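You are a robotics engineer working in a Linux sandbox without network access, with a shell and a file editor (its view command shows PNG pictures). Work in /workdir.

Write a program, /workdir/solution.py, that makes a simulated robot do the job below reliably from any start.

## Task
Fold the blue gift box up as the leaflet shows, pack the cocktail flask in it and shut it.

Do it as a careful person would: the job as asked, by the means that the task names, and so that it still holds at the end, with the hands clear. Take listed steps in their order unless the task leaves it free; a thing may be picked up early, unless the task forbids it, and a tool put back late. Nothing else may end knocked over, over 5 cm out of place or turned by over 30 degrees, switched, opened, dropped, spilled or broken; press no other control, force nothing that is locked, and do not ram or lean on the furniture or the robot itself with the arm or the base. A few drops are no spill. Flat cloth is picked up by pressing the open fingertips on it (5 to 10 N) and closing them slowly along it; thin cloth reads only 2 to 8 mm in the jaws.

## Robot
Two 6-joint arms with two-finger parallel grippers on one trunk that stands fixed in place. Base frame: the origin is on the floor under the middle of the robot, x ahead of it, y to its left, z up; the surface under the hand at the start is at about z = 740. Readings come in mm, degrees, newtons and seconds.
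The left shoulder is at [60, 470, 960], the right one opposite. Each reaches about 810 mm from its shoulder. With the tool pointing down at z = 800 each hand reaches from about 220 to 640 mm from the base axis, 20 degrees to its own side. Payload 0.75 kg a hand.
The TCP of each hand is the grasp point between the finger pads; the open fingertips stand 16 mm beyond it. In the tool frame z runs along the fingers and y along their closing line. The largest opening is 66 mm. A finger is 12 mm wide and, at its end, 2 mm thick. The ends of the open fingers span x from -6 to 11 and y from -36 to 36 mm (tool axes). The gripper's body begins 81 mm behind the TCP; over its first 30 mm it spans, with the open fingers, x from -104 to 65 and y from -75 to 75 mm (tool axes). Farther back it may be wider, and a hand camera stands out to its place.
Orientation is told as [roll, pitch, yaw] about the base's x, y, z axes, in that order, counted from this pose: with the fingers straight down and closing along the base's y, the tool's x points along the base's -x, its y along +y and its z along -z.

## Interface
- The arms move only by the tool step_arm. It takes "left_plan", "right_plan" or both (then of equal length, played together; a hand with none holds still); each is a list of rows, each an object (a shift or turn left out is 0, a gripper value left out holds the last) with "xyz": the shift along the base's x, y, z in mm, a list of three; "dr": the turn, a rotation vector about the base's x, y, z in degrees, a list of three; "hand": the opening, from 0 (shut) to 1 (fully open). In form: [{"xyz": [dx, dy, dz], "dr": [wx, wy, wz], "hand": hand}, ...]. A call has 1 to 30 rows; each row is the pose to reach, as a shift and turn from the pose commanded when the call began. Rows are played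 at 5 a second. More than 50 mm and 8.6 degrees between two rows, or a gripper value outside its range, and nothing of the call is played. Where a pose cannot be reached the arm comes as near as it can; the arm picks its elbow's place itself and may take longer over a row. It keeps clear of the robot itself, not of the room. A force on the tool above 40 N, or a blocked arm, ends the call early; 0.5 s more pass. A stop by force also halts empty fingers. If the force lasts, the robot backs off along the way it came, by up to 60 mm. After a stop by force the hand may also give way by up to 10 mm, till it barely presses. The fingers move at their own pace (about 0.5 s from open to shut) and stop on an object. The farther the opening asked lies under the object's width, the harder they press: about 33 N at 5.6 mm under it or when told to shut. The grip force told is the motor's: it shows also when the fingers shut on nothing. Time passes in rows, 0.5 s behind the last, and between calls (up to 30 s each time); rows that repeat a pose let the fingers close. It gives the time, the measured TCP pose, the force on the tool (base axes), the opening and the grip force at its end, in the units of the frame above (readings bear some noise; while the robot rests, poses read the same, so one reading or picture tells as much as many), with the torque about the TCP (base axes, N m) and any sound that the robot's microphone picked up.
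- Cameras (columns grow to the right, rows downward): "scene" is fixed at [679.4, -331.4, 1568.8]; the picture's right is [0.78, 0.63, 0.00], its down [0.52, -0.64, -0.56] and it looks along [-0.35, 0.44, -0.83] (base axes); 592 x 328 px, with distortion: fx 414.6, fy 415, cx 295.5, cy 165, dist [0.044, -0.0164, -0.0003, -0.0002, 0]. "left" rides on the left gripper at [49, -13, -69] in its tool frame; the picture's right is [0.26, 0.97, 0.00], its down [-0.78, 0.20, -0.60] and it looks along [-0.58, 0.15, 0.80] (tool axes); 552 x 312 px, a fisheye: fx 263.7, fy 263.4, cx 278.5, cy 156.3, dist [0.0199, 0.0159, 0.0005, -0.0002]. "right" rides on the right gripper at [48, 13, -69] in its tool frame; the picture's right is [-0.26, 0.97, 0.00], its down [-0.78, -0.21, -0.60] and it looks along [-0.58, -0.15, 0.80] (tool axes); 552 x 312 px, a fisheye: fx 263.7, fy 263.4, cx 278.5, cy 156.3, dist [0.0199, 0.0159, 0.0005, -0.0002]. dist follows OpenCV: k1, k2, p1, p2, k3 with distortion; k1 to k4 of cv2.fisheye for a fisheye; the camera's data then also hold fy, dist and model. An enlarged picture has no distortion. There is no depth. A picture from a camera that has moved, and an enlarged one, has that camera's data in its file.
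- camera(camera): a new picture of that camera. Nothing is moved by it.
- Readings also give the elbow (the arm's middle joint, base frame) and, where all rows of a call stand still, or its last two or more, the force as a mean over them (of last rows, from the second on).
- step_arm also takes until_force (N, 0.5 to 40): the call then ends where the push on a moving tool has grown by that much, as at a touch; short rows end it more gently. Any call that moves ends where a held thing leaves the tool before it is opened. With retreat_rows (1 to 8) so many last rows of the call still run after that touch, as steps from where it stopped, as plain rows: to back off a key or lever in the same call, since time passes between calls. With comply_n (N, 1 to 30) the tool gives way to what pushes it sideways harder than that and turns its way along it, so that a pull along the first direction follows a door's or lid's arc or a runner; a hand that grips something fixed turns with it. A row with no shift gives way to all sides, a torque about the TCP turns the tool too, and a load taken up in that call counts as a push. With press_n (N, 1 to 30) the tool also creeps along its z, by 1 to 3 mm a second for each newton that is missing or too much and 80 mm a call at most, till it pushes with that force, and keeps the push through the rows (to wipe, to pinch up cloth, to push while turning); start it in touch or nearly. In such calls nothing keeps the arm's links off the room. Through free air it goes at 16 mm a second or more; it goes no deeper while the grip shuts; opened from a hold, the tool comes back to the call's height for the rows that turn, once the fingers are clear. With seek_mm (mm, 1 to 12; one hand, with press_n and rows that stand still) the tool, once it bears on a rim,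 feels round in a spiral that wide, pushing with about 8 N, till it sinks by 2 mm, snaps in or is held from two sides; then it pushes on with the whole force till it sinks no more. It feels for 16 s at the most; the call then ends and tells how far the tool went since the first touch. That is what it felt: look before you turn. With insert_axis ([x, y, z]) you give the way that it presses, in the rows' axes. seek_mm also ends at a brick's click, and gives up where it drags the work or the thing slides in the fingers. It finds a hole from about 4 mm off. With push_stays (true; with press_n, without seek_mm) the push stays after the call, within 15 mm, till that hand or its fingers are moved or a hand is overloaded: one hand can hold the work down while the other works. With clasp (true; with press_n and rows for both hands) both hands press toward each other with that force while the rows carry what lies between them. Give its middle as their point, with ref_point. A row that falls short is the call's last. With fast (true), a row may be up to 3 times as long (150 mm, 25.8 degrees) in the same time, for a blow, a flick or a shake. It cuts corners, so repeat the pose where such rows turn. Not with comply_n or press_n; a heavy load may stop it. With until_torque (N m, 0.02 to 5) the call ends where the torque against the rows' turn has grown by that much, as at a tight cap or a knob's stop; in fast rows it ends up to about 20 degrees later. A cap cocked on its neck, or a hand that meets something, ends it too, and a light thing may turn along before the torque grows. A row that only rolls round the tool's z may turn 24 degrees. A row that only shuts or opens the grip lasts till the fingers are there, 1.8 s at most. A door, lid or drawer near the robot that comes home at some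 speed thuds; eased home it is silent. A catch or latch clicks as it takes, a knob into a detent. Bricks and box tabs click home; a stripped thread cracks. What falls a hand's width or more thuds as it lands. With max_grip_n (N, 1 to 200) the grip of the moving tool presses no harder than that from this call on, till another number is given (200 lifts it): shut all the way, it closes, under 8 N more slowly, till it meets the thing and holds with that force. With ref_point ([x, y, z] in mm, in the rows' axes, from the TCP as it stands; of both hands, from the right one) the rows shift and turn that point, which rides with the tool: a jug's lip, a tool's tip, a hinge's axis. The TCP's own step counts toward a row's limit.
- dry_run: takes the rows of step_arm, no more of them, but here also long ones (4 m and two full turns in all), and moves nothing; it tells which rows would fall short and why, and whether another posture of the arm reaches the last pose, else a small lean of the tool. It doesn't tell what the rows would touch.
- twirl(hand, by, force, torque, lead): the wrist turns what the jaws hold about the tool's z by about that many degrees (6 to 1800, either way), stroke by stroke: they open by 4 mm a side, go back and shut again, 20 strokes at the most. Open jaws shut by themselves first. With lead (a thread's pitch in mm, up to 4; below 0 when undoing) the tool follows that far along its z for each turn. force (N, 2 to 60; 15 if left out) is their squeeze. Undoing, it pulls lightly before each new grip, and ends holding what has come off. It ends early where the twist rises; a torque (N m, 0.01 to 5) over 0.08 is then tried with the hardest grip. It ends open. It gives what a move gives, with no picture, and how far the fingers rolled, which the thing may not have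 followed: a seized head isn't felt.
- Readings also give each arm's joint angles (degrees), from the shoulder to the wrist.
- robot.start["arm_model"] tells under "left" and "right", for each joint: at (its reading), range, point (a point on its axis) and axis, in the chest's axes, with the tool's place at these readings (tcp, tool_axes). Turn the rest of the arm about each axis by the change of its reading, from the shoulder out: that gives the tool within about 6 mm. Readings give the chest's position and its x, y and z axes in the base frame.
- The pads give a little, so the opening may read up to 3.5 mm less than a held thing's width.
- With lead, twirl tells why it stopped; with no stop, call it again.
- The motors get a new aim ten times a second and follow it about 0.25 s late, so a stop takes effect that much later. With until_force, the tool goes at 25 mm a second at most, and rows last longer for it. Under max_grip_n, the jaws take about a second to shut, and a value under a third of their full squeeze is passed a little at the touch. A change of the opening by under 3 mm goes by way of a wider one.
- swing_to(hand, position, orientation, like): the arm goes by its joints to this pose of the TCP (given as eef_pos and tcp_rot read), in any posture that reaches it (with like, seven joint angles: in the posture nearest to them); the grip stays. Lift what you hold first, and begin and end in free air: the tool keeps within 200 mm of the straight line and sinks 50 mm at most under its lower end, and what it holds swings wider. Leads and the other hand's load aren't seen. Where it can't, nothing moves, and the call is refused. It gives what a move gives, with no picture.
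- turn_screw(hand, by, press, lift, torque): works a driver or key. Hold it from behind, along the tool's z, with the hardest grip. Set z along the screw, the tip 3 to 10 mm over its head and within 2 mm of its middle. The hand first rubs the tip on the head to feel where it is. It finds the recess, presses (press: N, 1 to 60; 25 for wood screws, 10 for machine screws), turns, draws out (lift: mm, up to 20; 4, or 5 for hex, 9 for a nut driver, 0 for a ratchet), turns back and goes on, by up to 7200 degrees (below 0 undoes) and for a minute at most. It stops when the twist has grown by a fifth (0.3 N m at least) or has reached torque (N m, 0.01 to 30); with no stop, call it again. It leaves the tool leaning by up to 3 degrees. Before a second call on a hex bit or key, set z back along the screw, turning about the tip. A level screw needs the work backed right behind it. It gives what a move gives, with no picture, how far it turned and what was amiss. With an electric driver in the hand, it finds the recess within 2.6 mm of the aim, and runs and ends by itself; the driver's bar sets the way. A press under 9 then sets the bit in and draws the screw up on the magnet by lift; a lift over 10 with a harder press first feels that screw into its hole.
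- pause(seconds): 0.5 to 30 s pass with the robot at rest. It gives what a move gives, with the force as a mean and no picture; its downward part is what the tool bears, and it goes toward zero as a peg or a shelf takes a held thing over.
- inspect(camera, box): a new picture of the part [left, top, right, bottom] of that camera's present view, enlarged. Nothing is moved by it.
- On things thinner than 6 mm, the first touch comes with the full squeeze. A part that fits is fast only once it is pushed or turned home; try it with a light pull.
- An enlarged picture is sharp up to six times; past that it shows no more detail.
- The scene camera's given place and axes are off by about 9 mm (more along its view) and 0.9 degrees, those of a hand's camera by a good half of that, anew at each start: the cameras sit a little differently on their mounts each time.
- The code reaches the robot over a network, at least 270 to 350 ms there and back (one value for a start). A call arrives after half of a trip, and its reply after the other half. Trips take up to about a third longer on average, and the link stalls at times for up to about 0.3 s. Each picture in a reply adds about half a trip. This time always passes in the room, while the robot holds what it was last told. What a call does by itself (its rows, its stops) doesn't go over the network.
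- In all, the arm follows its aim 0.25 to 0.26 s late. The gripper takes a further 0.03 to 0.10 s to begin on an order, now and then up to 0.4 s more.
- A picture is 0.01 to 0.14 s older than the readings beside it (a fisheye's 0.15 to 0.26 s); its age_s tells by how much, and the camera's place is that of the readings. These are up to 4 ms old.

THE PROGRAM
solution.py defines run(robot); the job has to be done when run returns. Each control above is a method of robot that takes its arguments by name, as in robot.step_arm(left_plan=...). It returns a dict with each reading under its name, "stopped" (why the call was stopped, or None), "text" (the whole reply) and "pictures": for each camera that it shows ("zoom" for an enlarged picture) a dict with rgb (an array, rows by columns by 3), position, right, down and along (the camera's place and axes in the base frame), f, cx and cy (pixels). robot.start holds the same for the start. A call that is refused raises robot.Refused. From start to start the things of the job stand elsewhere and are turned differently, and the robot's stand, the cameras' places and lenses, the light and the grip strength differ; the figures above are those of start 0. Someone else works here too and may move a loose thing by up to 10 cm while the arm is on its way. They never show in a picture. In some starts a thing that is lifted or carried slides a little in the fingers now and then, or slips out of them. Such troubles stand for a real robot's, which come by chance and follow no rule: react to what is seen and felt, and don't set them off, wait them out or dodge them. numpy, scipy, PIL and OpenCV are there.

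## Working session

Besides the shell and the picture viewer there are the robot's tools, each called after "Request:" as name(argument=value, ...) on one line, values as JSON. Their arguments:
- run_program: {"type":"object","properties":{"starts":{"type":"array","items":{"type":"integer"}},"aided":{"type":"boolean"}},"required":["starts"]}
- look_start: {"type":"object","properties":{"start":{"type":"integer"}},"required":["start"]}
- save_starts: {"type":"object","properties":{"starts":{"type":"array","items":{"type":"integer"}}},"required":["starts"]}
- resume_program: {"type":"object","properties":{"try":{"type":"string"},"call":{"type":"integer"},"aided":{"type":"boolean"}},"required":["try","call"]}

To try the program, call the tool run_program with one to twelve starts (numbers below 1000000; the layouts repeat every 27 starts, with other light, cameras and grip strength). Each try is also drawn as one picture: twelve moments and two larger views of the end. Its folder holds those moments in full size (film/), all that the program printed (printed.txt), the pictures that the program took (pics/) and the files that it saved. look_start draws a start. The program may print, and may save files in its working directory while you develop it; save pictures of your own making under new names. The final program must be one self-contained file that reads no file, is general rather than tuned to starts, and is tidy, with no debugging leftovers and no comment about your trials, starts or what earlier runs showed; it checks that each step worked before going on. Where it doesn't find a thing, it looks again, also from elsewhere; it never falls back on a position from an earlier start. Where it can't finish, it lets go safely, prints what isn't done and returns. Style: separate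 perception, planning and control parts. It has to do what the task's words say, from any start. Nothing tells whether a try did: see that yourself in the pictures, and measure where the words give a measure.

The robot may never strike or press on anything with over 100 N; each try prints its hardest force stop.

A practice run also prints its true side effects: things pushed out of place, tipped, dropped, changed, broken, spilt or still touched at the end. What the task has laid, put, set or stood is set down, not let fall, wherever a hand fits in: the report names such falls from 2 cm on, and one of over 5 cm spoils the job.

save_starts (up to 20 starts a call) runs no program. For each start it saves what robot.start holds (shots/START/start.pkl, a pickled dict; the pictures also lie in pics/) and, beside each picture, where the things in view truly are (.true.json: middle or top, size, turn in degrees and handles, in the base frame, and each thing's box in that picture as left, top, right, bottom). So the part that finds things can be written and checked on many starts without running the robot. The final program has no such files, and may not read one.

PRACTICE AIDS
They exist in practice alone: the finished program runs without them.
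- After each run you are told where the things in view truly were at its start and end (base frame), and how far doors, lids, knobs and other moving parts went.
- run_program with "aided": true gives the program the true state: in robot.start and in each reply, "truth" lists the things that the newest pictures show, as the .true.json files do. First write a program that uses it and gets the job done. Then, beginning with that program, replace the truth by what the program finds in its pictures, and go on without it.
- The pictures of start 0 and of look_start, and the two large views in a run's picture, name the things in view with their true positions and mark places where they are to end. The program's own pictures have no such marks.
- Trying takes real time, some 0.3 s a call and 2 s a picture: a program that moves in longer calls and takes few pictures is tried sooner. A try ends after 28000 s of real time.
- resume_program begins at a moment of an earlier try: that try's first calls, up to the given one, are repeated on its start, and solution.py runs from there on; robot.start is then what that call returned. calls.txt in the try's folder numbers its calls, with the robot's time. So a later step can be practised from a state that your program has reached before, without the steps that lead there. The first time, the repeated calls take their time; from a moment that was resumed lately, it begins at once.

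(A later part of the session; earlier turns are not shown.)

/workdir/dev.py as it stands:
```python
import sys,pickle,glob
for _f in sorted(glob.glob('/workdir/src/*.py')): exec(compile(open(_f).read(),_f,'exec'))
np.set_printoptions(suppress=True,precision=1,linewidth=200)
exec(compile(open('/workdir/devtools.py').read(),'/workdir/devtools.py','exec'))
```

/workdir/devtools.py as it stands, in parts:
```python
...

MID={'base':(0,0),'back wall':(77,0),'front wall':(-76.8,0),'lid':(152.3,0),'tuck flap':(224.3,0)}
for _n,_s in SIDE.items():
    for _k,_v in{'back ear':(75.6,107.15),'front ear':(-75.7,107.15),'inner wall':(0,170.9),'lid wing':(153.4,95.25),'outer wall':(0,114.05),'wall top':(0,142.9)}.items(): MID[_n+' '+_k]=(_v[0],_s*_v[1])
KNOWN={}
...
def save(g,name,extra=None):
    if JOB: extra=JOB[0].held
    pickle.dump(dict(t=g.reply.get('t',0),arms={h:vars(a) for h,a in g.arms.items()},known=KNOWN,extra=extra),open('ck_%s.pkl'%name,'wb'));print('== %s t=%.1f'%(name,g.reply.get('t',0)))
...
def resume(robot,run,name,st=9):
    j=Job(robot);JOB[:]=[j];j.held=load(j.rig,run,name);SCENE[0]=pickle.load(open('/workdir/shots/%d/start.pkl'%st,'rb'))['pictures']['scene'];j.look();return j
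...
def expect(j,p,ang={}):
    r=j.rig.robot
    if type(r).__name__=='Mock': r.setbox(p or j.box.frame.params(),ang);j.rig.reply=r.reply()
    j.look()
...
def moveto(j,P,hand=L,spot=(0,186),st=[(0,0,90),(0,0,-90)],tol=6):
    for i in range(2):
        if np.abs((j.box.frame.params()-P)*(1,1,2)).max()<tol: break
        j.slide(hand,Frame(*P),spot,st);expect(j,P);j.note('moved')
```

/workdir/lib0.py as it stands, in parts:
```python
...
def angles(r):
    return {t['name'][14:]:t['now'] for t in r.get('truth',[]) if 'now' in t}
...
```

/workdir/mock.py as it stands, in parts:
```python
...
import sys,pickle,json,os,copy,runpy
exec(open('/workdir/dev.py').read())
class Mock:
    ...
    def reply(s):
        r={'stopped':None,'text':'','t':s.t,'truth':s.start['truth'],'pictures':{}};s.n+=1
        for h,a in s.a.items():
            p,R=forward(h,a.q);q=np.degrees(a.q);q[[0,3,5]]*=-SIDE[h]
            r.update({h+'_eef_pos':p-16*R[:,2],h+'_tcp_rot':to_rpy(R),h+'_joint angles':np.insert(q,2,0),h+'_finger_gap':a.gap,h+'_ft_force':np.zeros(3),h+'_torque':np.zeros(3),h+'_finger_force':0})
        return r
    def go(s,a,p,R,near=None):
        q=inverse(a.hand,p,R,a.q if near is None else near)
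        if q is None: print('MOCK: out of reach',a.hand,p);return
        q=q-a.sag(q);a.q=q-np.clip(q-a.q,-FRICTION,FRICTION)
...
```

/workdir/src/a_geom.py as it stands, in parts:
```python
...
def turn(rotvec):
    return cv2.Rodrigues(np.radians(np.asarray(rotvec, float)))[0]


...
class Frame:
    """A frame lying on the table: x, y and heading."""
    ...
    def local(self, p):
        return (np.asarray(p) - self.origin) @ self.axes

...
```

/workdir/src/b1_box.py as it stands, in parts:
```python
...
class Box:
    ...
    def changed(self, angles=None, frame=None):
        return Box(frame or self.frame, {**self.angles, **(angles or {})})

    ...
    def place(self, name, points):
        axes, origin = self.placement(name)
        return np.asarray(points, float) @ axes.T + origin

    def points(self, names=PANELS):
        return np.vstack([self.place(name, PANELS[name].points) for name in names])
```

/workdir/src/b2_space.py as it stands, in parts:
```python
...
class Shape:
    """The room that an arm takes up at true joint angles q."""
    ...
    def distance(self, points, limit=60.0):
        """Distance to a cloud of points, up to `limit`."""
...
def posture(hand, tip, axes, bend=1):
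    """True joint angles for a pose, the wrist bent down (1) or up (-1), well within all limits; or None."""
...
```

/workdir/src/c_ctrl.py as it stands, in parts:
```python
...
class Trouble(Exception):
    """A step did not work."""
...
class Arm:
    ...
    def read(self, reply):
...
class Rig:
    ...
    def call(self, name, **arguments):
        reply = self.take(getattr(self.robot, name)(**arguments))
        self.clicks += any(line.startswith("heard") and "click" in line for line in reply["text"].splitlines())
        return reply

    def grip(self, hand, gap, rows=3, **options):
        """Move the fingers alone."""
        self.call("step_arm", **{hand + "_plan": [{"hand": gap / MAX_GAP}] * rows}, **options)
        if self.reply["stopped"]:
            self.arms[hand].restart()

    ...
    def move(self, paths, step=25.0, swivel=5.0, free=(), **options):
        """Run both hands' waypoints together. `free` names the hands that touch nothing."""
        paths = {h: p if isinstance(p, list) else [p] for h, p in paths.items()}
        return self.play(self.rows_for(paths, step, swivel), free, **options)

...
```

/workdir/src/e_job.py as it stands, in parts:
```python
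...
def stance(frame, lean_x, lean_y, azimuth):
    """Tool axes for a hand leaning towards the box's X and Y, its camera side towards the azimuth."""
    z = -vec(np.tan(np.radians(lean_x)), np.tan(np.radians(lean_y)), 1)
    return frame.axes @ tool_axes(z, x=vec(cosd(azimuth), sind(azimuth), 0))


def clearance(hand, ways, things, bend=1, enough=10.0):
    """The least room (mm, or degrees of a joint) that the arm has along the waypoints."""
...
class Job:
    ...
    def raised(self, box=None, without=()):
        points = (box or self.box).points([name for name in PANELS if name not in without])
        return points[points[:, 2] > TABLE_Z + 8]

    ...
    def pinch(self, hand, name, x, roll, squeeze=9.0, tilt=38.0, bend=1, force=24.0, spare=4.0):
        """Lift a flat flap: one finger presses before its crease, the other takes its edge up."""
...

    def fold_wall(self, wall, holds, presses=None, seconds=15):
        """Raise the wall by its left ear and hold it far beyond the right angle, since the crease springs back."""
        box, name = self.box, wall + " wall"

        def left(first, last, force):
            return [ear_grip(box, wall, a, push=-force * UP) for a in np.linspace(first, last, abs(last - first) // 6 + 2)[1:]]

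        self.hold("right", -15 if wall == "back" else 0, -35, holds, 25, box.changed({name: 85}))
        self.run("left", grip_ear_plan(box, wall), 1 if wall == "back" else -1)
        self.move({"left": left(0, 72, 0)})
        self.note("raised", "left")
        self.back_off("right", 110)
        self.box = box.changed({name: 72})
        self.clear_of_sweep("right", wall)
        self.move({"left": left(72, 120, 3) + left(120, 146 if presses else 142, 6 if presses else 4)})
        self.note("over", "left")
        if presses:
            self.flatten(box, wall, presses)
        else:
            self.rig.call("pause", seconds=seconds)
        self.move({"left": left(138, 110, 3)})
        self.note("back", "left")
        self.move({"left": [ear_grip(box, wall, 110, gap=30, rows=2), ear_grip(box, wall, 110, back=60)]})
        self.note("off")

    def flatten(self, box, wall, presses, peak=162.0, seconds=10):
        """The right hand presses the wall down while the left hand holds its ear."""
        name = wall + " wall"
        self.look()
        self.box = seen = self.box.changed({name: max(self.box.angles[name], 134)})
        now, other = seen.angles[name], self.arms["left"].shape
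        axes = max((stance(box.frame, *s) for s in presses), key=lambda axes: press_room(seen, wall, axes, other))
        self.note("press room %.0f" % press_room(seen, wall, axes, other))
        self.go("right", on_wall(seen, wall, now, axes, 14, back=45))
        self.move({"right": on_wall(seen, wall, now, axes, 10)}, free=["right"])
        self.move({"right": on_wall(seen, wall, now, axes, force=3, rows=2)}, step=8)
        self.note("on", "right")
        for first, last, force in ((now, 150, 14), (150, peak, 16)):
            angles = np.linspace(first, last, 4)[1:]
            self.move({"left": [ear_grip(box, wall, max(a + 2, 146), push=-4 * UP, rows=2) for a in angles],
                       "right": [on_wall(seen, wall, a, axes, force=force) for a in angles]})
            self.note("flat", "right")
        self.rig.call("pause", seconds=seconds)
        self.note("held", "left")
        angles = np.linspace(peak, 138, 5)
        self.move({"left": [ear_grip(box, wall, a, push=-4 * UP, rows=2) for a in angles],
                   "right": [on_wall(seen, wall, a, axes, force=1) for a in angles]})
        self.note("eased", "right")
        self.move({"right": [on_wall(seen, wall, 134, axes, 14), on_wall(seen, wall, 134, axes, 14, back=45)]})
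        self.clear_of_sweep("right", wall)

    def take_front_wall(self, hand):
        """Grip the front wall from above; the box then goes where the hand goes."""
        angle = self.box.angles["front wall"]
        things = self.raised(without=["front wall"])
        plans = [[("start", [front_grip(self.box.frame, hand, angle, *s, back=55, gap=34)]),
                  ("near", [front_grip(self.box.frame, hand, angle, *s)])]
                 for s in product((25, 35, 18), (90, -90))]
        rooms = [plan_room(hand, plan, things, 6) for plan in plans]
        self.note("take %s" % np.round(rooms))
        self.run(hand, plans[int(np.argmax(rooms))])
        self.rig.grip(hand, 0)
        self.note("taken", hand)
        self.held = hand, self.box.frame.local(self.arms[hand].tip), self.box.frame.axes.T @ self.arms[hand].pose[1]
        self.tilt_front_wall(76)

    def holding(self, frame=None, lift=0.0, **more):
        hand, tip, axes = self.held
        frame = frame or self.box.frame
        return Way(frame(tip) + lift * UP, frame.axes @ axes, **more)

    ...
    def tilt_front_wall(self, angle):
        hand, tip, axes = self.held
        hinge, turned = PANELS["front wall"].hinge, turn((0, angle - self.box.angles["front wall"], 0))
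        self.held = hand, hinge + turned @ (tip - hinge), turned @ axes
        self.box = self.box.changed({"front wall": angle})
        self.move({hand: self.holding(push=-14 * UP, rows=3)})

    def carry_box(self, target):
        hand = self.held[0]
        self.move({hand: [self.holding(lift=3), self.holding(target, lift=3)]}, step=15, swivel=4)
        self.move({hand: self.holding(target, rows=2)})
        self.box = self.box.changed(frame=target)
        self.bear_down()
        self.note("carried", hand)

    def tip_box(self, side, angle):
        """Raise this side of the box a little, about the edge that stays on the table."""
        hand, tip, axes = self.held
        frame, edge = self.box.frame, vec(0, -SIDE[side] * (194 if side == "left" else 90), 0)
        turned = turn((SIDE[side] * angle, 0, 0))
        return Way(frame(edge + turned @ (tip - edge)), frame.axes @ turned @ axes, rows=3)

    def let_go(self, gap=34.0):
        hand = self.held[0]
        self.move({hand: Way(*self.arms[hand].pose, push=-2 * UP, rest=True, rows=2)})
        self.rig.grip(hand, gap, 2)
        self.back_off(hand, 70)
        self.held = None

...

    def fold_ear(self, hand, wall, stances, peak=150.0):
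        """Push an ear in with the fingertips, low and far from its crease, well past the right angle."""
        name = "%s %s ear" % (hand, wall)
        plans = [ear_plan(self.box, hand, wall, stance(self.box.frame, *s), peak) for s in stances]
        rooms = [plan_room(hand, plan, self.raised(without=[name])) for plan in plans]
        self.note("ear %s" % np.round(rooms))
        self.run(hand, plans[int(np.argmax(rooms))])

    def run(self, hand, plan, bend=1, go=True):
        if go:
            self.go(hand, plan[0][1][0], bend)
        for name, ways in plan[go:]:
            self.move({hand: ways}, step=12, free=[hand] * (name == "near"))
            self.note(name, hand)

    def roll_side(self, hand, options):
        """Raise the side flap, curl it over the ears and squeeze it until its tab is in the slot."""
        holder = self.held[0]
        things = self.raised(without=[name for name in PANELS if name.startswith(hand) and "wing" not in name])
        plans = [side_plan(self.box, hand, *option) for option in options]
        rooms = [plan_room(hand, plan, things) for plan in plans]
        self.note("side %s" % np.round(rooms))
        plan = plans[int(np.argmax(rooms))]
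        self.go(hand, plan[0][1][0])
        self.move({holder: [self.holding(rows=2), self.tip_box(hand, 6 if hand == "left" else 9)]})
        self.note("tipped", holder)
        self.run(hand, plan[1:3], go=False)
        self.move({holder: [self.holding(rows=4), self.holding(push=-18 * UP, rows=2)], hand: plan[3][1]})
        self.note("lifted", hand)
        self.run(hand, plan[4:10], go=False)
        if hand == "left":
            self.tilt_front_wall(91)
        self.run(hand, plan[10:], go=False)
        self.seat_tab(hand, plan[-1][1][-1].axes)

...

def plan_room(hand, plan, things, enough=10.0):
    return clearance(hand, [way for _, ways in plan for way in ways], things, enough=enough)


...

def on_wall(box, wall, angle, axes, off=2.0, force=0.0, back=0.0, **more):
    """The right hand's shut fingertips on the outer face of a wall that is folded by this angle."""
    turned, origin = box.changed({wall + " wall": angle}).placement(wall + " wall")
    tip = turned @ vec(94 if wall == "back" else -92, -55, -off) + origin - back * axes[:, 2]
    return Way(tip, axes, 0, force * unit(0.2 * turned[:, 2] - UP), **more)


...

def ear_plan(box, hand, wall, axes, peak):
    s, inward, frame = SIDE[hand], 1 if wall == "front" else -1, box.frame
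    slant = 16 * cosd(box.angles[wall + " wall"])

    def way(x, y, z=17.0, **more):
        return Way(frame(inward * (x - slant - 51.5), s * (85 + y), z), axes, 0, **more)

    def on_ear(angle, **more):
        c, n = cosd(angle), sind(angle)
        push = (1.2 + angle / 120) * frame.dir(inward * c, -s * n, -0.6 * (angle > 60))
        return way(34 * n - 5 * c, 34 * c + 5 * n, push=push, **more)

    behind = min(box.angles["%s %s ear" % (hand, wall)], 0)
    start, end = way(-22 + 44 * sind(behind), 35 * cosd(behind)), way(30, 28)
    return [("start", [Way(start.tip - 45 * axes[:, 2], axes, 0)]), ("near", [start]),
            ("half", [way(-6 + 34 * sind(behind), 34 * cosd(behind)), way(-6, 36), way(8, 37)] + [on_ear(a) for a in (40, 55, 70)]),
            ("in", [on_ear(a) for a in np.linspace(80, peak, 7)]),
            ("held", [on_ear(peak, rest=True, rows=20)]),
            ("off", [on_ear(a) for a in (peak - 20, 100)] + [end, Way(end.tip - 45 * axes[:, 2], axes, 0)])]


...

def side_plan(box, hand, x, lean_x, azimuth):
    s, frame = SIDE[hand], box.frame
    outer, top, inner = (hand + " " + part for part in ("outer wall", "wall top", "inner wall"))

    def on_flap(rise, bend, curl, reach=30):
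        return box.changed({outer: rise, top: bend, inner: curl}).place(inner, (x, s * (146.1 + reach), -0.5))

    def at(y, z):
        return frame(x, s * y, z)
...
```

```bash
cd /workdir; cat > tmp/d7.py <<'E'
exec(open('/workdir/dev.py').read())
from multiprocessing import Pool
def ev(a):
    hand,P,s=a;S=SIDE[hand]
    box=Box(Frame(*P),{'back wall':93,'front wall':76,hand+' front ear':88})
    ax=stance(box.frame,s[0],S*s[1],S*s[2]);name=hand+' back ear'
    rooms=[];ears=[]
    for ang in (145,120,90,50,10,-35):
        b=box.changed({name:ang})
        tip=b.place(name,(51.5+18,S*(85+34),-3.5))
        pts=b.points([n for n in PANELS if n!=name]);pts=pts[pts[:,2]>TABLE_Z+8]
        r=clearance(hand,[Way(tip,ax,0)],pts,enough=25);rooms.append(r)
        if r<-50: break
        pts=b.points([name]);pts=pts[np.linalg.norm(pts-tip,axis=1)>18]
        ears.append(Shape(hand,posture(hand,tip,ax),0).distance(pts))
    return a,rooms,ears
for hand,P in (('left',(410,95,-3)),('right',(410,70,0)),('right',(400,80,-20)),('right',(400,80,20))):
    jobs=[(hand,P,s) for s in product(range(-40,21,10),range(35,70,5),range(-180,180,20))]
    with Pool(2) as p: res=p.map(ev,jobs,50)
    res=[r for r in res if len(r[2])==6 and min(r[2])>-2.5]
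    res.sort(key=lambda r:-min(r[1]));print(hand,P)
    for r in res[:6]: print('  all',r[0][2],np.round(r[1]),np.round(r[2]))
E
time python tmp/d7.py
```

```text
left (410, 95, -3)
  all (-20, 50, -180) [ 5.  5. 11. 12. 13. 12.] [ 3.  6.  5. -1. -1. -1.]
  all (-20, 55, 100) [5. 5. 5. 6. 7. 8.] [ 3.  6.  4.  1. -1. -1.]
  all (-20, 45, -180) [ 5.  4.  8. 17. 17.  5.] [ 2.  5.  4. -1. -1.  0.]
  all (-20, 50, 100) [ 6.  4. 10. 11. 15. 16.] [ 2.  5.  4.  1. -1. -1.]
  all (-20, 55, 0) [3. 3. 3. 3. 5. 6.] [ 3.  7.  5. -0. -1. -1.]
  all (-20, 45, 100) [ 3.  3.  8. 13. 18. 15.] [ 2.  5.  3.  0. -2. -1.]
right (410, 70, 0)
  all (-20, 50, -180) [ 5.  5. 11. 12. 13. 12.] [ 3.  6.  5. -1. -1. -1.]
  all (-20, 55, 100) [5. 5. 5. 6. 7. 8.] [ 3.  6.  4.  1. -1. -1.]
  all (-20, 45, -180) [ 5.  4.  8. 12. 14.  5.] [ 2.  5.  4. -1. -1.  0.]
  all (-20, 50, 100) [ 6.  4. 10. 14. 15. 16.] [ 2.  5.  4.  1. -1. -1.]
  all (-20, 55, 0) [3. 3. 3. 3. 5. 6.] [ 3.  7.  5. -0. -1. -1.]
  all (-20, 45, 100) [ 3.  3.  8. 12. 14. 14.] [ 2.  5.  3.  0. -2. -1.]
right (400, 80, -20)
  all (-10, 55, -20) [3. 4. 4. 4. 6. 7.] [ 2.  5.  8.  2. -0. -1.]
  all (-10, 50, 160) [ 2.  6.  6.  9. 14. 12.] [ 1.  5.  7.  1. -1. -1.]
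  all (-10, 55, 140) [3. 2. 2. 3. 4. 5.] [ 2.  7.  8.  4. -0. -1.]
  all (-10, 50, 140) [ 2.  3.  6.  9. 13. 12.] [ 2.  5.  7.  4. -1.  1.]
  all (-10, 55, 160) [2. 2. 2. 2. 3. 5.] [ 2.  5.  8.  2. -0. -1.]
  all (-10, 55, 120) [ 1.  6.  5.  7.  9. 10.] [ 0.  4.  4.  5. -0.  1.]
right (400, 80, 20)
  all (-20, 50, -180) [ 5.  5. 11. 12. 12.  8.] [ 3.  6.  5. -1. -1. -1.]
  all (-20, 55, 100) [5. 5. 5. 6. 7. 5.] [ 3.  6.  4.  1. -1. -1.]
  all (-20, 45, -180) [ 5.  4.  8. 17. 14.  5.] [ 2.  5.  4. -1. -1.  0.]
  all (-20, 50, 100) [ 6.  4. 10. 14. 12.  8.] [ 2.  5.  4.  1. -1. -1.]
  all (-20, 55, 0) [3. 3. 3. 3. 5. 5.] [ 3.  7.  5. -0. -1. -1.]
  all (-20, 45, 100) [ 3.  3.  8. 17. 14. 10.] [ 2.  5.  3.  0. -2. -1.]
real	0m16.157s
user	0m31.324s
sys	0m0.151s
```

```bash
cd /workdir
cp src/e_job.py tmp/e_job_flatten.py
python - <<'E'
s=open('src/e_job.py').read()
a=s.index('    def flatten(');b=s.index('    def take_front_wall')
s=s[:a]+s[b:]
a=s.index('def on_wall(');b=s.index('def ear_plan')
s=s[:a]+s[b:]
s=s.replace("holds, presses=None, seconds=15","holds, seconds=15").replace("left(120, 146 if presses else 142, 6 if presses else 4)","left(120, 142, 4)")
s=s.replace('''        if presses:
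            self.flatten(box, wall, presses)
        else:
            self.rig.call("pause", seconds=seconds)
''','''        self.rig.call("pause", seconds=seconds)
''')
s=s.replace("peak=150.0","peak=134.0")
s=s.replace('''            self.move({hand: ways}, step=12, free=[hand] * (name == "near"))
            self.note(name, hand)
''','''            done = self.move({hand: ways}, step=12, free=[hand] * (name == "near"))
            self.note(name, hand)
            if not done and "force" in str(self.rig.reply["stopped"]):
                raise Trouble("the %s hand met something" % hand)
''')
a=s.index('    def roll_side(');b=s.index('def plan_room')
s=s[:a]+'''    def side_plan(self, maker, hand):
        things = self.raised(self.box.changed({"back wall": 88}),
                             without=[name for name in PANELS if name.startswith(hand) and "wing" not in name])
        plans = [maker(SideFlap(self.box, hand, *option)) for option in product((-15, -10), (-20, -24, -16), (180,))]
        rooms = [plan_room(hand, plan, things, 8) for plan in plans]
        self.note("side %s" % np.round(rooms))
        return plans[int(np.argmax(rooms))]

    def raise_side(self, hand):
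        """Tip the box so that a finger gets under the side flap, raise the flap and crease it over the ears."""
        holder, plan = self.held[0], self.side_plan(SideFlap.raising, hand)
        self.go(hand, plan[0][1][0])
        self.move({holder: [self.holding(rows=2), self.tip_box(hand, 7 if hand == "right" else 10)]})
        self.note("tipped", holder)
        self.run(hand, plan[1:3], go=False)
        self.move({holder: [self.holding(rows=4), self.holding(push=-18 * UP, rows=2)], hand: plan[3][1]})
        self.note("lifted", hand)
        self.run(hand, plan[4:], go=False)

    def roll_side(self, hand):
        """Curl the raised flap over the ears and squeeze it."""
        plan = self.side_plan(SideFlap.rolling, hand)
        self.run(hand, plan[:3])
        if hand == "left":
            self.tilt_front_wall(91)
        self.run(hand, plan[3:], go=False)
        self.rig.grip(hand, 0)
        self.note("shut", hand)
        return Way(self.box.frame(self.box.frame.local(self.arms[hand].tip)[0], SIDE[hand] * 85, 16), plan[-1][1][-1].axes)

    def seat_tab(self, hand, way, rocks):
        """Rock the squeezed double wall downward until the tab clicks into its slot."""
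        frame, clicks = self.box.frame, self.rig.clicks
        for force, lean in rocks:
            if self.rig.clicks > clicks:
                break
            self.move({hand: Way(way.tip, turn(frame.dir(SIDE[hand] * lean, 0, 0)) @ way.axes, push=-force * UP, rows=3)})
            self.note("rock %d %d" % (force, lean), hand)
        self.move({hand: Way(way.tip, way.axes, push=-12 * UP, rest=True, rows=2)})
        return self.rig.clicks > clicks

    def draw_back_wall(self, hand):
        """Draw the back wall upright by its folded ear."""
        ear, other = hand + " back ear", self.arms[OTHER[hand]].shape
        things = self.raised(self.box.changed({"back wall": 92}), without=[ear])
        plans = [draw_plan(self.box, hand, *lean) for lean in product((-25, -32, -18), (10, 0, 20), (180, 0))]
        rooms = [plan_room(hand, plan, np.vstack([things, other.points]), 8) for plan in plans]
        self.note("draw %s" % np.round(rooms))
        self.run(hand, plans[int(np.argmax(rooms))])


'''+s[b:]
a=s.index('def side_plan(box')
s=s[:a]+'''def draw_plan(box, hand, lean_x, lean_y, azimuth):
    ear, s = hand + " back ear", SIDE[hand]
    upright = stance(box.frame, lean_x, s * lean_y, azimuth)

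    def way(angle, gap, back=0.0, **more):
        axes = turn(box.frame.dir(0, 90 - angle, 0)) @ upright
        tip = box.changed({"back wall": angle, ear: 86}).place(ear, (75, s * 115, CARD / 2))
        return Way(tip - back * axes[:, 2], axes, gap, **more)

    now = box.angles["back wall"]
    return [("start", [way(now, 28, 70)]), ("near", [way(now, 28)]), ("gripped", [way(now, 0, rows=3)]),
            ("drawn", [way(86, 0, push=-6 * UP, rows=2), way(92, 0, push=-12 * UP, rows=4)])]


class SideFlap:
    """The ways of a hand that works on a side flap."""

    def __init__(self, box, hand, x, lean_x, azimuth):
        self.box, self.hand, self.x, self.lean_x, self.azimuth = box, hand, x, lean_x, azimuth

    def on(self, rise, bend, curl, reach):
        """A point on the inner wall's outer face, for given angles of the flap's three creases."""
        names = [self.hand + " " + part for part in ("outer wall", "wall top", "inner wall")]
        box = self.box.changed(dict(zip(names, (rise, bend, curl))))
        return box.place(names[2], (self.x, SIDE[self.hand] * (146.1 + reach), -0.5))

    def at(self, y, z):
        return self.box.frame(self.x, SIDE[self.hand] * y, z)

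    def way(self, point, lean, span, finger, push=(0, 0), **more):
        """The outer (1) or the inner (-1) fingertip is at the point."""
        s, frame = SIDE[self.hand], self.box.frame
        axes = frame.axes @ turn((-s * lean, 0, 0)) @ stance(Frame(0, 0, 0), self.lean_x * (1 - lean / 80), 0, self.azimuth)
        across = axes[:, 1] * np.sign(axes[:, 1] @ frame.dir(0, s, 0))
        return Way(point - finger * across * span / 2, axes, span, frame.dir(0, s * push[0], push[1]), **more)

    def raising(self):
        way, on, at = self.way, self.on, self.at
        return [("start", [way(at(235, 60), 52, 66, 1)]),
                ("near", [way(at(212, 12), 52, 66, 1)]),
                ("under", [way(at(168, 10), 52, 66, 1)]),
                ("lift", [way(on(a, 2, 2, 22), 52, 66, 1, rows=3) for a in (10, 18)]),
                ("half", [way(on(a, 3, 3, 24), 50, 66, 1, (-1, 1)) for a in (28, 38, 50)]),
                ("up", [way(on(a, 5, 4, 26), 46, 66, 1, (-2, 0)) for a in (64, 78, 90)]),
                ("curl", [way(on(91, b, 10, 26), 44, 66, 1, (-5, -1)) for b in (15, 28, 42)]),
                ("curl", [way(on(91, 56, c, 25), 40, 66, 1, (-3, -3)) for c in (14, 30, 45)]),
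                ("wait", [way(on(91, 56, 45, 25), 40, 66, 1, (-2, -3), rest=True, rows=8)]),
                ("loose", [way(on(*a, 26), 46, 66, 1) for a in ((85, 40, 28), (65, 28, 20), (40, 22, 14))]),
                ("away", [way(at(190, 90), 48, 66, 1)])]

    def rolling(self):
        way, on, at = self.way, self.on, self.at
        return [("start", [way(at(185, 90), 40, 26, -1)]),
                ("near", [way(at(160, 50), 38, 26, -1)]),
                ("up again", [way(on(a, b, c, 10), 36, 26, -1, (-2, 0))
                              for a, b, c in ((40, 28, 22), (55, 30, 24), (70, 32, 26), (82, 34, 28), (91, 36, 30))]),
                ("bend", [way(on(91, 52, 34, 11), 26, 26, -1, (-3, -7))]),
                ("bend", [way(on(90, 70, 36, 12), 16, 26, -1, (-2, -9))]),
                ("bend", [way(on(90, 86, 38, 16), 8, 26, -1, (-1, -7))]),
                ("down", [way(at(91, 38), 3, 26, 1, (0, -5), rows=2)]),
                ("down", [way(at(91, 27), 0, 26, 1, (0, -3), rows=2)]),
                ("low", [way(at(92, 16), 0, 26, 1, rows=3)])]
'''
s=s.replace('''edge = self.box.frame, vec(0, -SIDE[side] * (194 if side == "left" else 90), 0)''','''edge = self.box.frame, vec(0, -SIDE[side] * (194 if side == "right" else 90), 0)''')
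open('src/e_job.py','w').write(s)
E
cat > solution.py <<'E'
exec(open('/workdir/dev.py').read())
ROCK=((6,0),(14,10),(14,-6),(18,0),(20,10),(20,-8),(24,0))
def run(robot):
    j=resume(robot,'050','p1');g=j.rig;expect(j,None,{'left back ear':26})
    j.fold_wall('back',list(product((-15,-25),(-25,-35),(90,150,180))));expect(j,None,{'back wall':80,'left back ear':-10});save(g,'back')
    moveto(j,(425,98,-15))
    j.pinch(L,'left front ear',-72,-1,tilt=45);expect(j,None,{'left front ear':26});save(g,'pinch')
    j.fold_wall('front',list(product((-15,-25),(-25,-35,-45),(90,150,180))));expect(j,None,{'front wall':80,'left front ear':-10,'right front ear':-3});save(g,'front')
    for h,P in ((R,(410,70,0)),(L,(410,95,-3))):
        s=SIDE[h];j.take_front_wall(OTHER[h]);j.carry_box(Frame(*P));expect(j,P,{'front wall':76});save(g,'taken'+h)
        j.fold_ear(h,'front',[(10,s*39,-s*153),(10,s*40,-s*11),(5,s*45,-s*11)]);expect(j,None,{h+' front ear':82})
        j.fold_ear(h,'back',[(-20,s*48,180),(-15,s*48,180),(-9,s*47,-s*166)]);expect(j,None,{h+' back ear':82});save(g,'ears'+h)
        j.raise_side(h);expect(j,None,{h+' outer wall':48,h+' wall top':30,h+' inner wall':22});save(g,'raised'+h)
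        if h==R: j.let_go();j.go(L,Way(j.box.frame(-20,190,110),stance(j.box.frame,0,30,180)));j.look()
    w=j.roll_side(L);save(g,'shut',w);j.look()
    if not j.seat_tab(L,w,ROCK[:2]):
        j.let_go();expect(j,None,{'left outer wall':90,'left wall top':60,'left inner wall':120,'front wall':88});j.draw_back_wall(R);save(g,'drawn')
        print(j.seat_tab(L,w,ROCK));save(g,'left')
E
python mock.py 9 | cut -c1-150 | grep -v "^\(bend\|rock\|near\|tilt\|in \|held\|off\|half\)"
```

```text
stance (-15, -25, 90) [ 10.   1.  -5. -99. -99. -99. -99.  -7.  -3. -99. -99. -99.]  lbe=26 box 314 98 741 h4 t0 
gripped [84.5 95.3 16.3] e[ 0. -0.  0.] 0.0 F[0. 0. 0.] g0.0 
raised [ 59.1 102.7  33.9] e[ 0.2 -0.   0.1] 0.0 F[0. 0. 0.] g0.0 
over [34.2 92.9 31.8] e[-1.9  2.4 -3.5] 0.6 F[0. 0. 0.] g0.0 
back [51.1 99.9 33.5] e[-1.1  2.1 -3.4] 0.7 F[0. 0. 0.] g0.0 
== back t=58.0
slid [163.4 173.5  -6.4] e[ -6.8   3.6 -10.4] 1.6 F[0. 0. 0.] g66.0 bw=80 lbe=-10 
insisted [170.6 169.6   4.8] e[-5.4  2.7 -8.1] 1.2 F[0. 0. 0.] g66.0 
eased [170.6 169.6   4.8] e[0. 0. 0.] 0.0 F[0. 0. 0.] g66.0 
moved  box 425 98 741 h-15 t0 
down -8.1 [-82.4 109.9 -12.6] e[-10.4   7.4 -13.9] 2.5 F[0. 0. 0.] g66.0 
shut 4.6 0 [-82.7 109.6 -12.7] e[-10.7   7.6 -14.1] 2.6 F[0. 0. 0.] g40.0 
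let go  
== pinch t=88.3
stance (-15, -35, 90) [-99.  -2.  -8.   6.   3. -11. -99. -99. -99. -99.  -3.  -1.   4.  -3.  -2. -99. -99. -99.]  lfe=26 
gripped [-84.5  96.6  15.2] e[-0.   0.  -0.1] 0.0 F[0. 0. 0.] g0.0 
raised [-57.3 102.4  34.3] e[0. 0. 0.] 0.0 F[0. 0. 0.] g0.0 
over [-34.4 102.5  23.9] e[-3.   2.2 -5.5] 1.0 F[0. 0. 0.] g0.0 
back [-49.9 102.3  31.4] e[-2.5  1.  -3.8] 0.7 F[0. 0. 0.] g0.0 
== front t=146.0
take [6. 6. 2. 2. 6. 6.]  fw=80 lfe=-10 rfe=-3 
taken [-56.4  45.   29. ] e[-0.  -0.  -0.1] 0.0 F[0. 0. 0.] g0.0 
carried [-87.4   3.1  13.2] e[-12.2   5.6 -15.4] 2.9 F[0. 0. 0.] g0.0 
== takenright t=165.0
ear [ 10. -99.  10.]  fw=76 box 410 70 741 h0 t0 
ear [ 4.  7. 10.]  rfe=82 
== earsright t=197.4
side [8. 8. 7. 8. 7. 8.]  rbe=82 
tipped [-58.3  49.6  46.6] e[ 0.  -0.   0.1] 0.0 F[0. 0. 0.] g0.0 
under [ -15.  -147.7   36. ] e[0. 0. 0.] 0.0 F[0. 0. 0.] g66.0 
lifted [ -15.1 -144.1   51.8] e[-0.1 -0.1 -0.1] 0.0 F[0. 0. 0.] g66.0 
up [-18.2 -59.4 110.4] e[-3.2  3.3  1.4] 0.4 F[0. 0. 0.] g66.0 
curl [-23.8 -32.1  99.2] e[-8.8  7.5  1.5] 0.9 F[0. 0. 0.] g66.0 
curl [-21.8 -29.   70.2] e[-6.8  2.7 -4.1] 0.8 F[0. 0. 0.] g66.0 
wait [-21.4 -29.3  70.2] e[-6.4  2.4 -4.1] 0.8 F[0. 0. 0.] g66.0 
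loose [ -15.  -116.    88.7] e[-0. -0. -0.] 0.0 F[0. 0. 0.] g66.0 
away [ -15.  -167.9  114.5] e[-0. -0. -0.] 0.0 F[0. 0. 0.] g66.0 
== raisedright t=221.2
take [6. 4. 2. 2. 6. 6.]  riw=22 row=48 rwt=30 
taken [-58.3 -45.1  28.6] e[-0.  -0.1 -0.1] 0.0 F[0. 0. 0.] g0.0 
carried [-70.4 -34.8  -1.9] e[ -9.8 -17.8 -30.5] 4.8 F[0. 0. 0.] g0.0 
== takenleft t=243.1
ear [10. 10. 10.]  box 410 95 741 h-3 t0 
ear [ 4.  7. 10.]  lfe=82 
== earsleft t=274.9
side [8. 7. 7. 7. 7. 8.]  lbe=82 
tipped [-58.3 -50.8  35.9] e[-0.  -0.1 -0.1] 0.0 F[0. 0. 0.] g0.0 
under [-15.  147.7  36. ] e[ 0. -0.  0.] 0.0 F[0. 0. 0.] g66.0 
lifted [-15. 144.  52.] e[-0. -0.  0.] 0.0 F[0. 0. 0.] g66.0 
up [-16.8  59.1 110.2] e[-1.8 -3.6  1.2] 0.4 F[0. 0. 0.] g66.0 
curl [-20.6  31.2  99.4] e[-5.6 -8.4  1.7] 1.0 F[0. 0. 0.] g66.0 
curl [-19.9  27.9  72. ] e[-4.9 -3.8 -2.2] 0.8 F[0. 0. 0.] g66.0 
wait [-19.6  28.3  72. ] e[-4.6 -3.4 -2.2] 0.7 F[0. 0. 0.] g66.0 
loose [-14.9 115.9  88.8] e[ 0.1 -0.   0.1] 0.0 F[0. 0. 0.] g66.0 
away [-15.  167.9 114.5] e[-0.  0. -0.] 0.0 F[0. 0. 0.] g66.0 
== raisedleft t=298.7
side [ 3.  4. -5. -1.  6. -8.]  liw=22 low=48 lwt=30 
up again [-11.8  81.8  57.1] e[-1.8 -3.8  1.1] 0.5 F[0. 0. 0.] g26.0 
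down [-13.6  81.   32.8] e[-3.6  3.  -5.9] 1.0 F[0. 0. 0.] g26.0 
down [-12.1  79.7  23.5] e[-2.1  1.7 -3.5] 0.6 F[0. 0. 0.] g26.0 
low [-10.   79.1  16. ] e[0.  0.1 0. ] 0.0 F[0. 0. 0.] g26.0 
shut [-10.   79.1  16. ] e[0.  0.1 0. ] 0.0 F[0. 0. 0.] g0.0 
== shut t=316.0
draw [-10. -10. -14. -10. -10. -10. -10. -10. -11. -10.  -9.  -9. -10. -11. -13. -11. -10. -10.]  fw=88 liw=120 low=90 lwt=60 
gripped [ 26.1 -87.1  29.8] e[ 0.  -0.  -0.1] 0.0 F[0. 0. 0.] g0.0 
drawn [ 13.5 -99.3  -0.4] e[ -7.2 -12.2 -24.3] 3.2 F[0. 0. 0.] g0.0 
== drawn t=334.8
False
== left t=347.0
MOCK done: 159 calls 347 s
```

```bash
cd /workdir; python - <<'E'
s=open('src/e_job.py').read()
s=s.replace('without=[ear])\n        plans = [draw_plan(self.box, hand, *lean) for lean in product((-25, -32, -18), (10, 0, 20), (180, 0))]','without=[ear, hand + " inner wall"])\n        plans = [draw_plan(self.box, hand, *lean) for lean in product((-25, -32, -18), (0,), (180, 0))]')
s=s.replace('way(now, 28, 70)]), ("near", [way(now, 28)])','way(now, 24, 85)]), ("near", [way(now, 24)])')
open('src/e_job.py','w').write(s)
E
python mock.py 9 | cut -c1-150 | tail -7
```

```text
rock 18 0 [-23.   95.2  -3.7] e[-13.   10.2 -19.7] 3.4 F[0. 0. 0.] g0.0 
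rock 20 10 [-25.2  94.2  -6.3] e[-15.3   9.2 -22.3] 3.7 F[0. 0. 0.] g0.0 
rock 20 -8 [-23.9  98.1  -5.8] e[-13.9  13.1 -21.8] 3.8 F[0. 0. 0.] g0.0 
rock 24 0 [-27.5  98.8 -10. ] e[-17.5  13.8 -26. ] 4.5 F[0. 0. 0.] g0.0 
False
== left t=353.5
MOCK done: 160 calls 353 s
```

Request:
resume_program(try="050_start9", call=20, aided=true)

```text
start 9: the program crashed; ended at 418 s after 147 calls; force stops 0; side effects: w box left side is still touched; w box left inner is still touched; picture: runs/060_start9/film.png
truly, at the start (base frame, mm): blue gift box middle [314.0, 98.0, 741.0], turned -86.0 degrees; cocktail flask middle [482.0, -138.0, 752.0], turned -127.0 degrees; blue gift box inside top [318.0, 98.0, 743.0], turned -86.0 degrees; blue gift box right inner wall middle [324.0, -73.0, 741.0], turned to 0.0 degrees (shut 90.0, open 0.0); blue gift box right wall top middle [322.0, -45.0, 741.0], turned to -0.0 degrees (shut 90.0, open 0.0); blue gift box right outer wall middle [321.0, -16.0, 741.0], turned to -0.0 degrees (shut 90.0, open 0.0); blue gift box left outer wall middle [307.0, 212.0, 741.0], turned to -0.0 degrees (shut 90.0, open 0.0); blue gift box right back ear middle [396.0, -5.0, 741.0], turned to 0.0 degrees (shut 90.0, open 0.0); blue gift box back wall middle [391.0, 102.0, 741.0], turned to -0.0 degrees (shut 90.0, open 0.0); blue gift box left back ear middle [382.0, 209.0, 741.0], turned to 0.0 degrees (shut 90.0, open 0.0); blue gift box left wall top middle [305.0, 240.0, 741.0], turned to -0.0 degrees (shut 90.0, open 0.0); blue gift box front wall middle [237.0, 93.0, 741.0], turned to 0.0 degrees (shut 90.0, open 0.0); blue gift box left front ear middle [231.0, 200.0, 741.0], turned to -0.0 degrees (shut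 90.0, open 0.0); blue gift box right front ear middle [245.0, -14.0, 741.0], turned to -0.0 degrees (shut 90.0, open 0.0); blue gift box left inner wall middle [303.0, 268.0, 741.0], turned to 0.0 degrees (shut 90.0, open 0.0); blue gift box lid middle [466.0, 107.0, 741.0], turned to -0.0 degrees (shut 90.0, open 0.0)
truly, at the end (base frame, mm): blue gift box middle [415.0, 96.0, 741.0], turned -93.0 degrees; cocktail flask middle [594.0, -107.0, 752.0], turned -146.0 degrees; blue gift box inside top [419.0, 96.0, 743.0], turned -93.0 degrees; blue gift box left inner wall middle [419.0, 169.0, 776.0], turned to 112.0 degrees (shut 90.0, open 0.0); blue gift box left wall top middle [419.0, 182.0, 795.0], turned to 40.4 degrees (shut 90.0, open 0.0); blue gift box left outer wall middle [419.0, 184.0, 767.0], turned to 89.4 degrees (shut 90.0, open 0.0); blue gift box left front ear middle [388.0, 182.0, 768.0], turned to 89.4 degrees (shut 90.0, open 0.0); blue gift box left back ear middle [461.0, 179.0, 773.0], turned to 89.1 degrees (shut 90.0, open 0.0); blue gift box right inner wall middle [409.0, -23.0, 811.0], turned to 14.7 degrees (shut 90.0, open 0.0); blue gift box right front ear middle [379.0, 11.0, 768.0], turned to 85.3 degrees (shut 90.0, open 0.0); blue gift box front wall middle [361.0, 99.0, 767.0], turned to 84.3 degrees (shut 90.0, open 0.0); blue gift box right wall top middle [409.0, -26.0, 783.0], turned to 34.5 degrees (shut 90.0, open 0.0); blue gift box right outer wall middle [410.0, -9.0, 761.0], turned to 48.9 degrees (shut 90.0, open 0.0); blue gift box back wall middle [477.0, 93.0, 765.0], turned to 65.0 degrees (shut 90.0, open 0.0); blue gift box right back ear middle [453.0, 3.0, 772.0], turned to 74.7 degrees (shut 90.0,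 open 0.0); blue gift box left lid wing middle [514.0, 187.0, 834.0], turned to 0.4 degrees (shut 90.0, open 0.0)
truly, parts that move: blue gift box right inner wall turns from 90 (shut) to 0 (open) degrees: 0 at the start, 0 to 33.7 on the way, 14.7 at the end; blue gift box right wall top turns from 90 (shut) to 0 (open) degrees: -0 at the start, -0 to 65.2 on the way, 34.5 at the end; blue gift box right outer wall turns from 90 (shut) to 0 (open) degrees: -0 at the start, -0.5 to 94.8 on the way, 48.9 at the end; blue gift box left outer wall turns from 90 (shut) to 0 (open) degrees: -0 at the start, -1.6 to 97.5 on the way, 89.4 at the end; blue gift box right back ear turns from 90 (shut) to 0 (open) degrees: 0 at the start, -3 to 130.6 on the way, 74.7 at the end; blue gift box back wall turns from 90 (shut) to 0 (open) degrees: -0 at the start, -0 to 136.6 on the way, 65 at the end; blue gift box left back ear turns from 90 (shut) to 0 (open) degrees: 0 at the start, -68.7 to 121.9 on the way, 89.1 at the end; blue gift box left wall top turns from 90 (shut) to 0 (open) degrees: -0 at the start, -0 to 64.1 on the way, 40.4 at the end
9.4
side [ 4.  6. -5. -0.  6. -8.]  
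near [ -8.1 169.2  41.4] e[ 1.9 -1.  -0.6] 0.3 F[-5.  2.  4.] g26.0 
up again [-8.3 83.  59.2] e[ 1.7 -2.7  3.1] 0.4 F[-3.  4.  4.] g25.8 lbe=93 lfe=92 liw=16 low=90 lwt=41 
bend [-9.3 81.2 55.7] e[ 0.7 -1.6  2.2] 0.6 F[ 2.  1. -1.] g26.3 fw=93 lfe=90 liw=23 low=89 lwt=56 rfe=88 box 414 96 741 h-2 t0 
bend [-9.  79.9 51.2] e[ 1.1 -2.2  1.3] 1.1 F[-5.  6. 13.] g26.3 fw=92 lbe=99 liw=39 low=91 lwt=64 
bend [-8.5 75.8 47.6] e[ 1.5 -4.   3.6] 1.2 F[-3.  2. 10.] g26.3 lbe=98 lfe=100 liw=62 lwt=56 
down [-10.9  75.3  38. ] e[-0.4 -2.2 -0.6] 0.5 F[-3.  1.  6.] g26.6 bw=64 lbe=92 lfe=90 liw=89 low=90 lwt=49 
down [-8.4 75.3 33.3] e[ 2.3 -2.2  6.3] 0.7 F[-7.  7. 13.] g26.9 lbe=91 liw=102 lwt=42 box 414 96 741 h-3 t0 
low [-6.1 74.8 29.5] e[ 4.8 -3.6 13.5] 1.6 F[-6.  4. 21.] g27.7 liw=105 lwt=40 
shut [-5.8 76.1 29.1] e[ 5.3 -2.4 13.1] 1.7 F[-10.   8.  24.] g25.8 lbe=89 lfe=89 liw=109 low=89 lwt=39 box 415 96 741 h-3 t0 
== shut t=408.7
rock 6 0 [-5.9 75.9 29.1] e[ 0.2 -8.5 13.1] 1.9 F[-6.  1. 24.] g26.0 liw=110 lwt=38 
rock 14 10 [-5.2 77.4 27.4] e[ 1.  -6.9 11.4] 3.2 F[-10.   9.  31.] g24.9 lbe=90 lfe=90 liw=116 low=90 
draw [-99. -99. -99. -99. -99. -99.]  bw=65 fw=84 lbe=89 lfe=89 liw=112 low=89 lwt=40 rfe=85 
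Traceback (most recent call last):
  File "solution.py", line 17, in run
    j.let_go();expect(j,None,{'left outer wall':90,'left wall top':60,'left inner wall':120,'front wall':88});j.draw_back_wall(R);save(g,'drawn')
                                                                                                              ~~~~~~~~~~~~~~~~^^^
  File "/workdir/src/e_job.py", line 279, in draw_back_wall
    self.run(hand, plans[int(np.argmax(rooms))])
    ~~~~~~~~^^^^^^^^^^^^^^^^^^^^^^^^^^^^^^^^^^^^
  File "/workdir/src/e_job.py", line 224, in run
    self.go(hand, plan[0][1][0], bend)
    ~~~~~~~^^^^^^^^^^^^^^^^^^^^^^^^^^^
  File "/workdir/src/e_job.py", line 46, in go
    self.rig.travel(hand, way, self.things(), bend, max_grip_n=200)
    ~~~~~~~~~~~~~~~^^^^^^^^^^^^^^^^^^^^^^^^^^^^^^^^^^^^^^^^^^^^^^^^
  File "/workdir/src/c_ctrl.py", line 219, in travel
    raise Trouble("no free way for the %s arm to %s" % (hand, np.round(way.tip)))
<run_path>.Trouble: no free way for the right arm to [445.   7. 860.]
```

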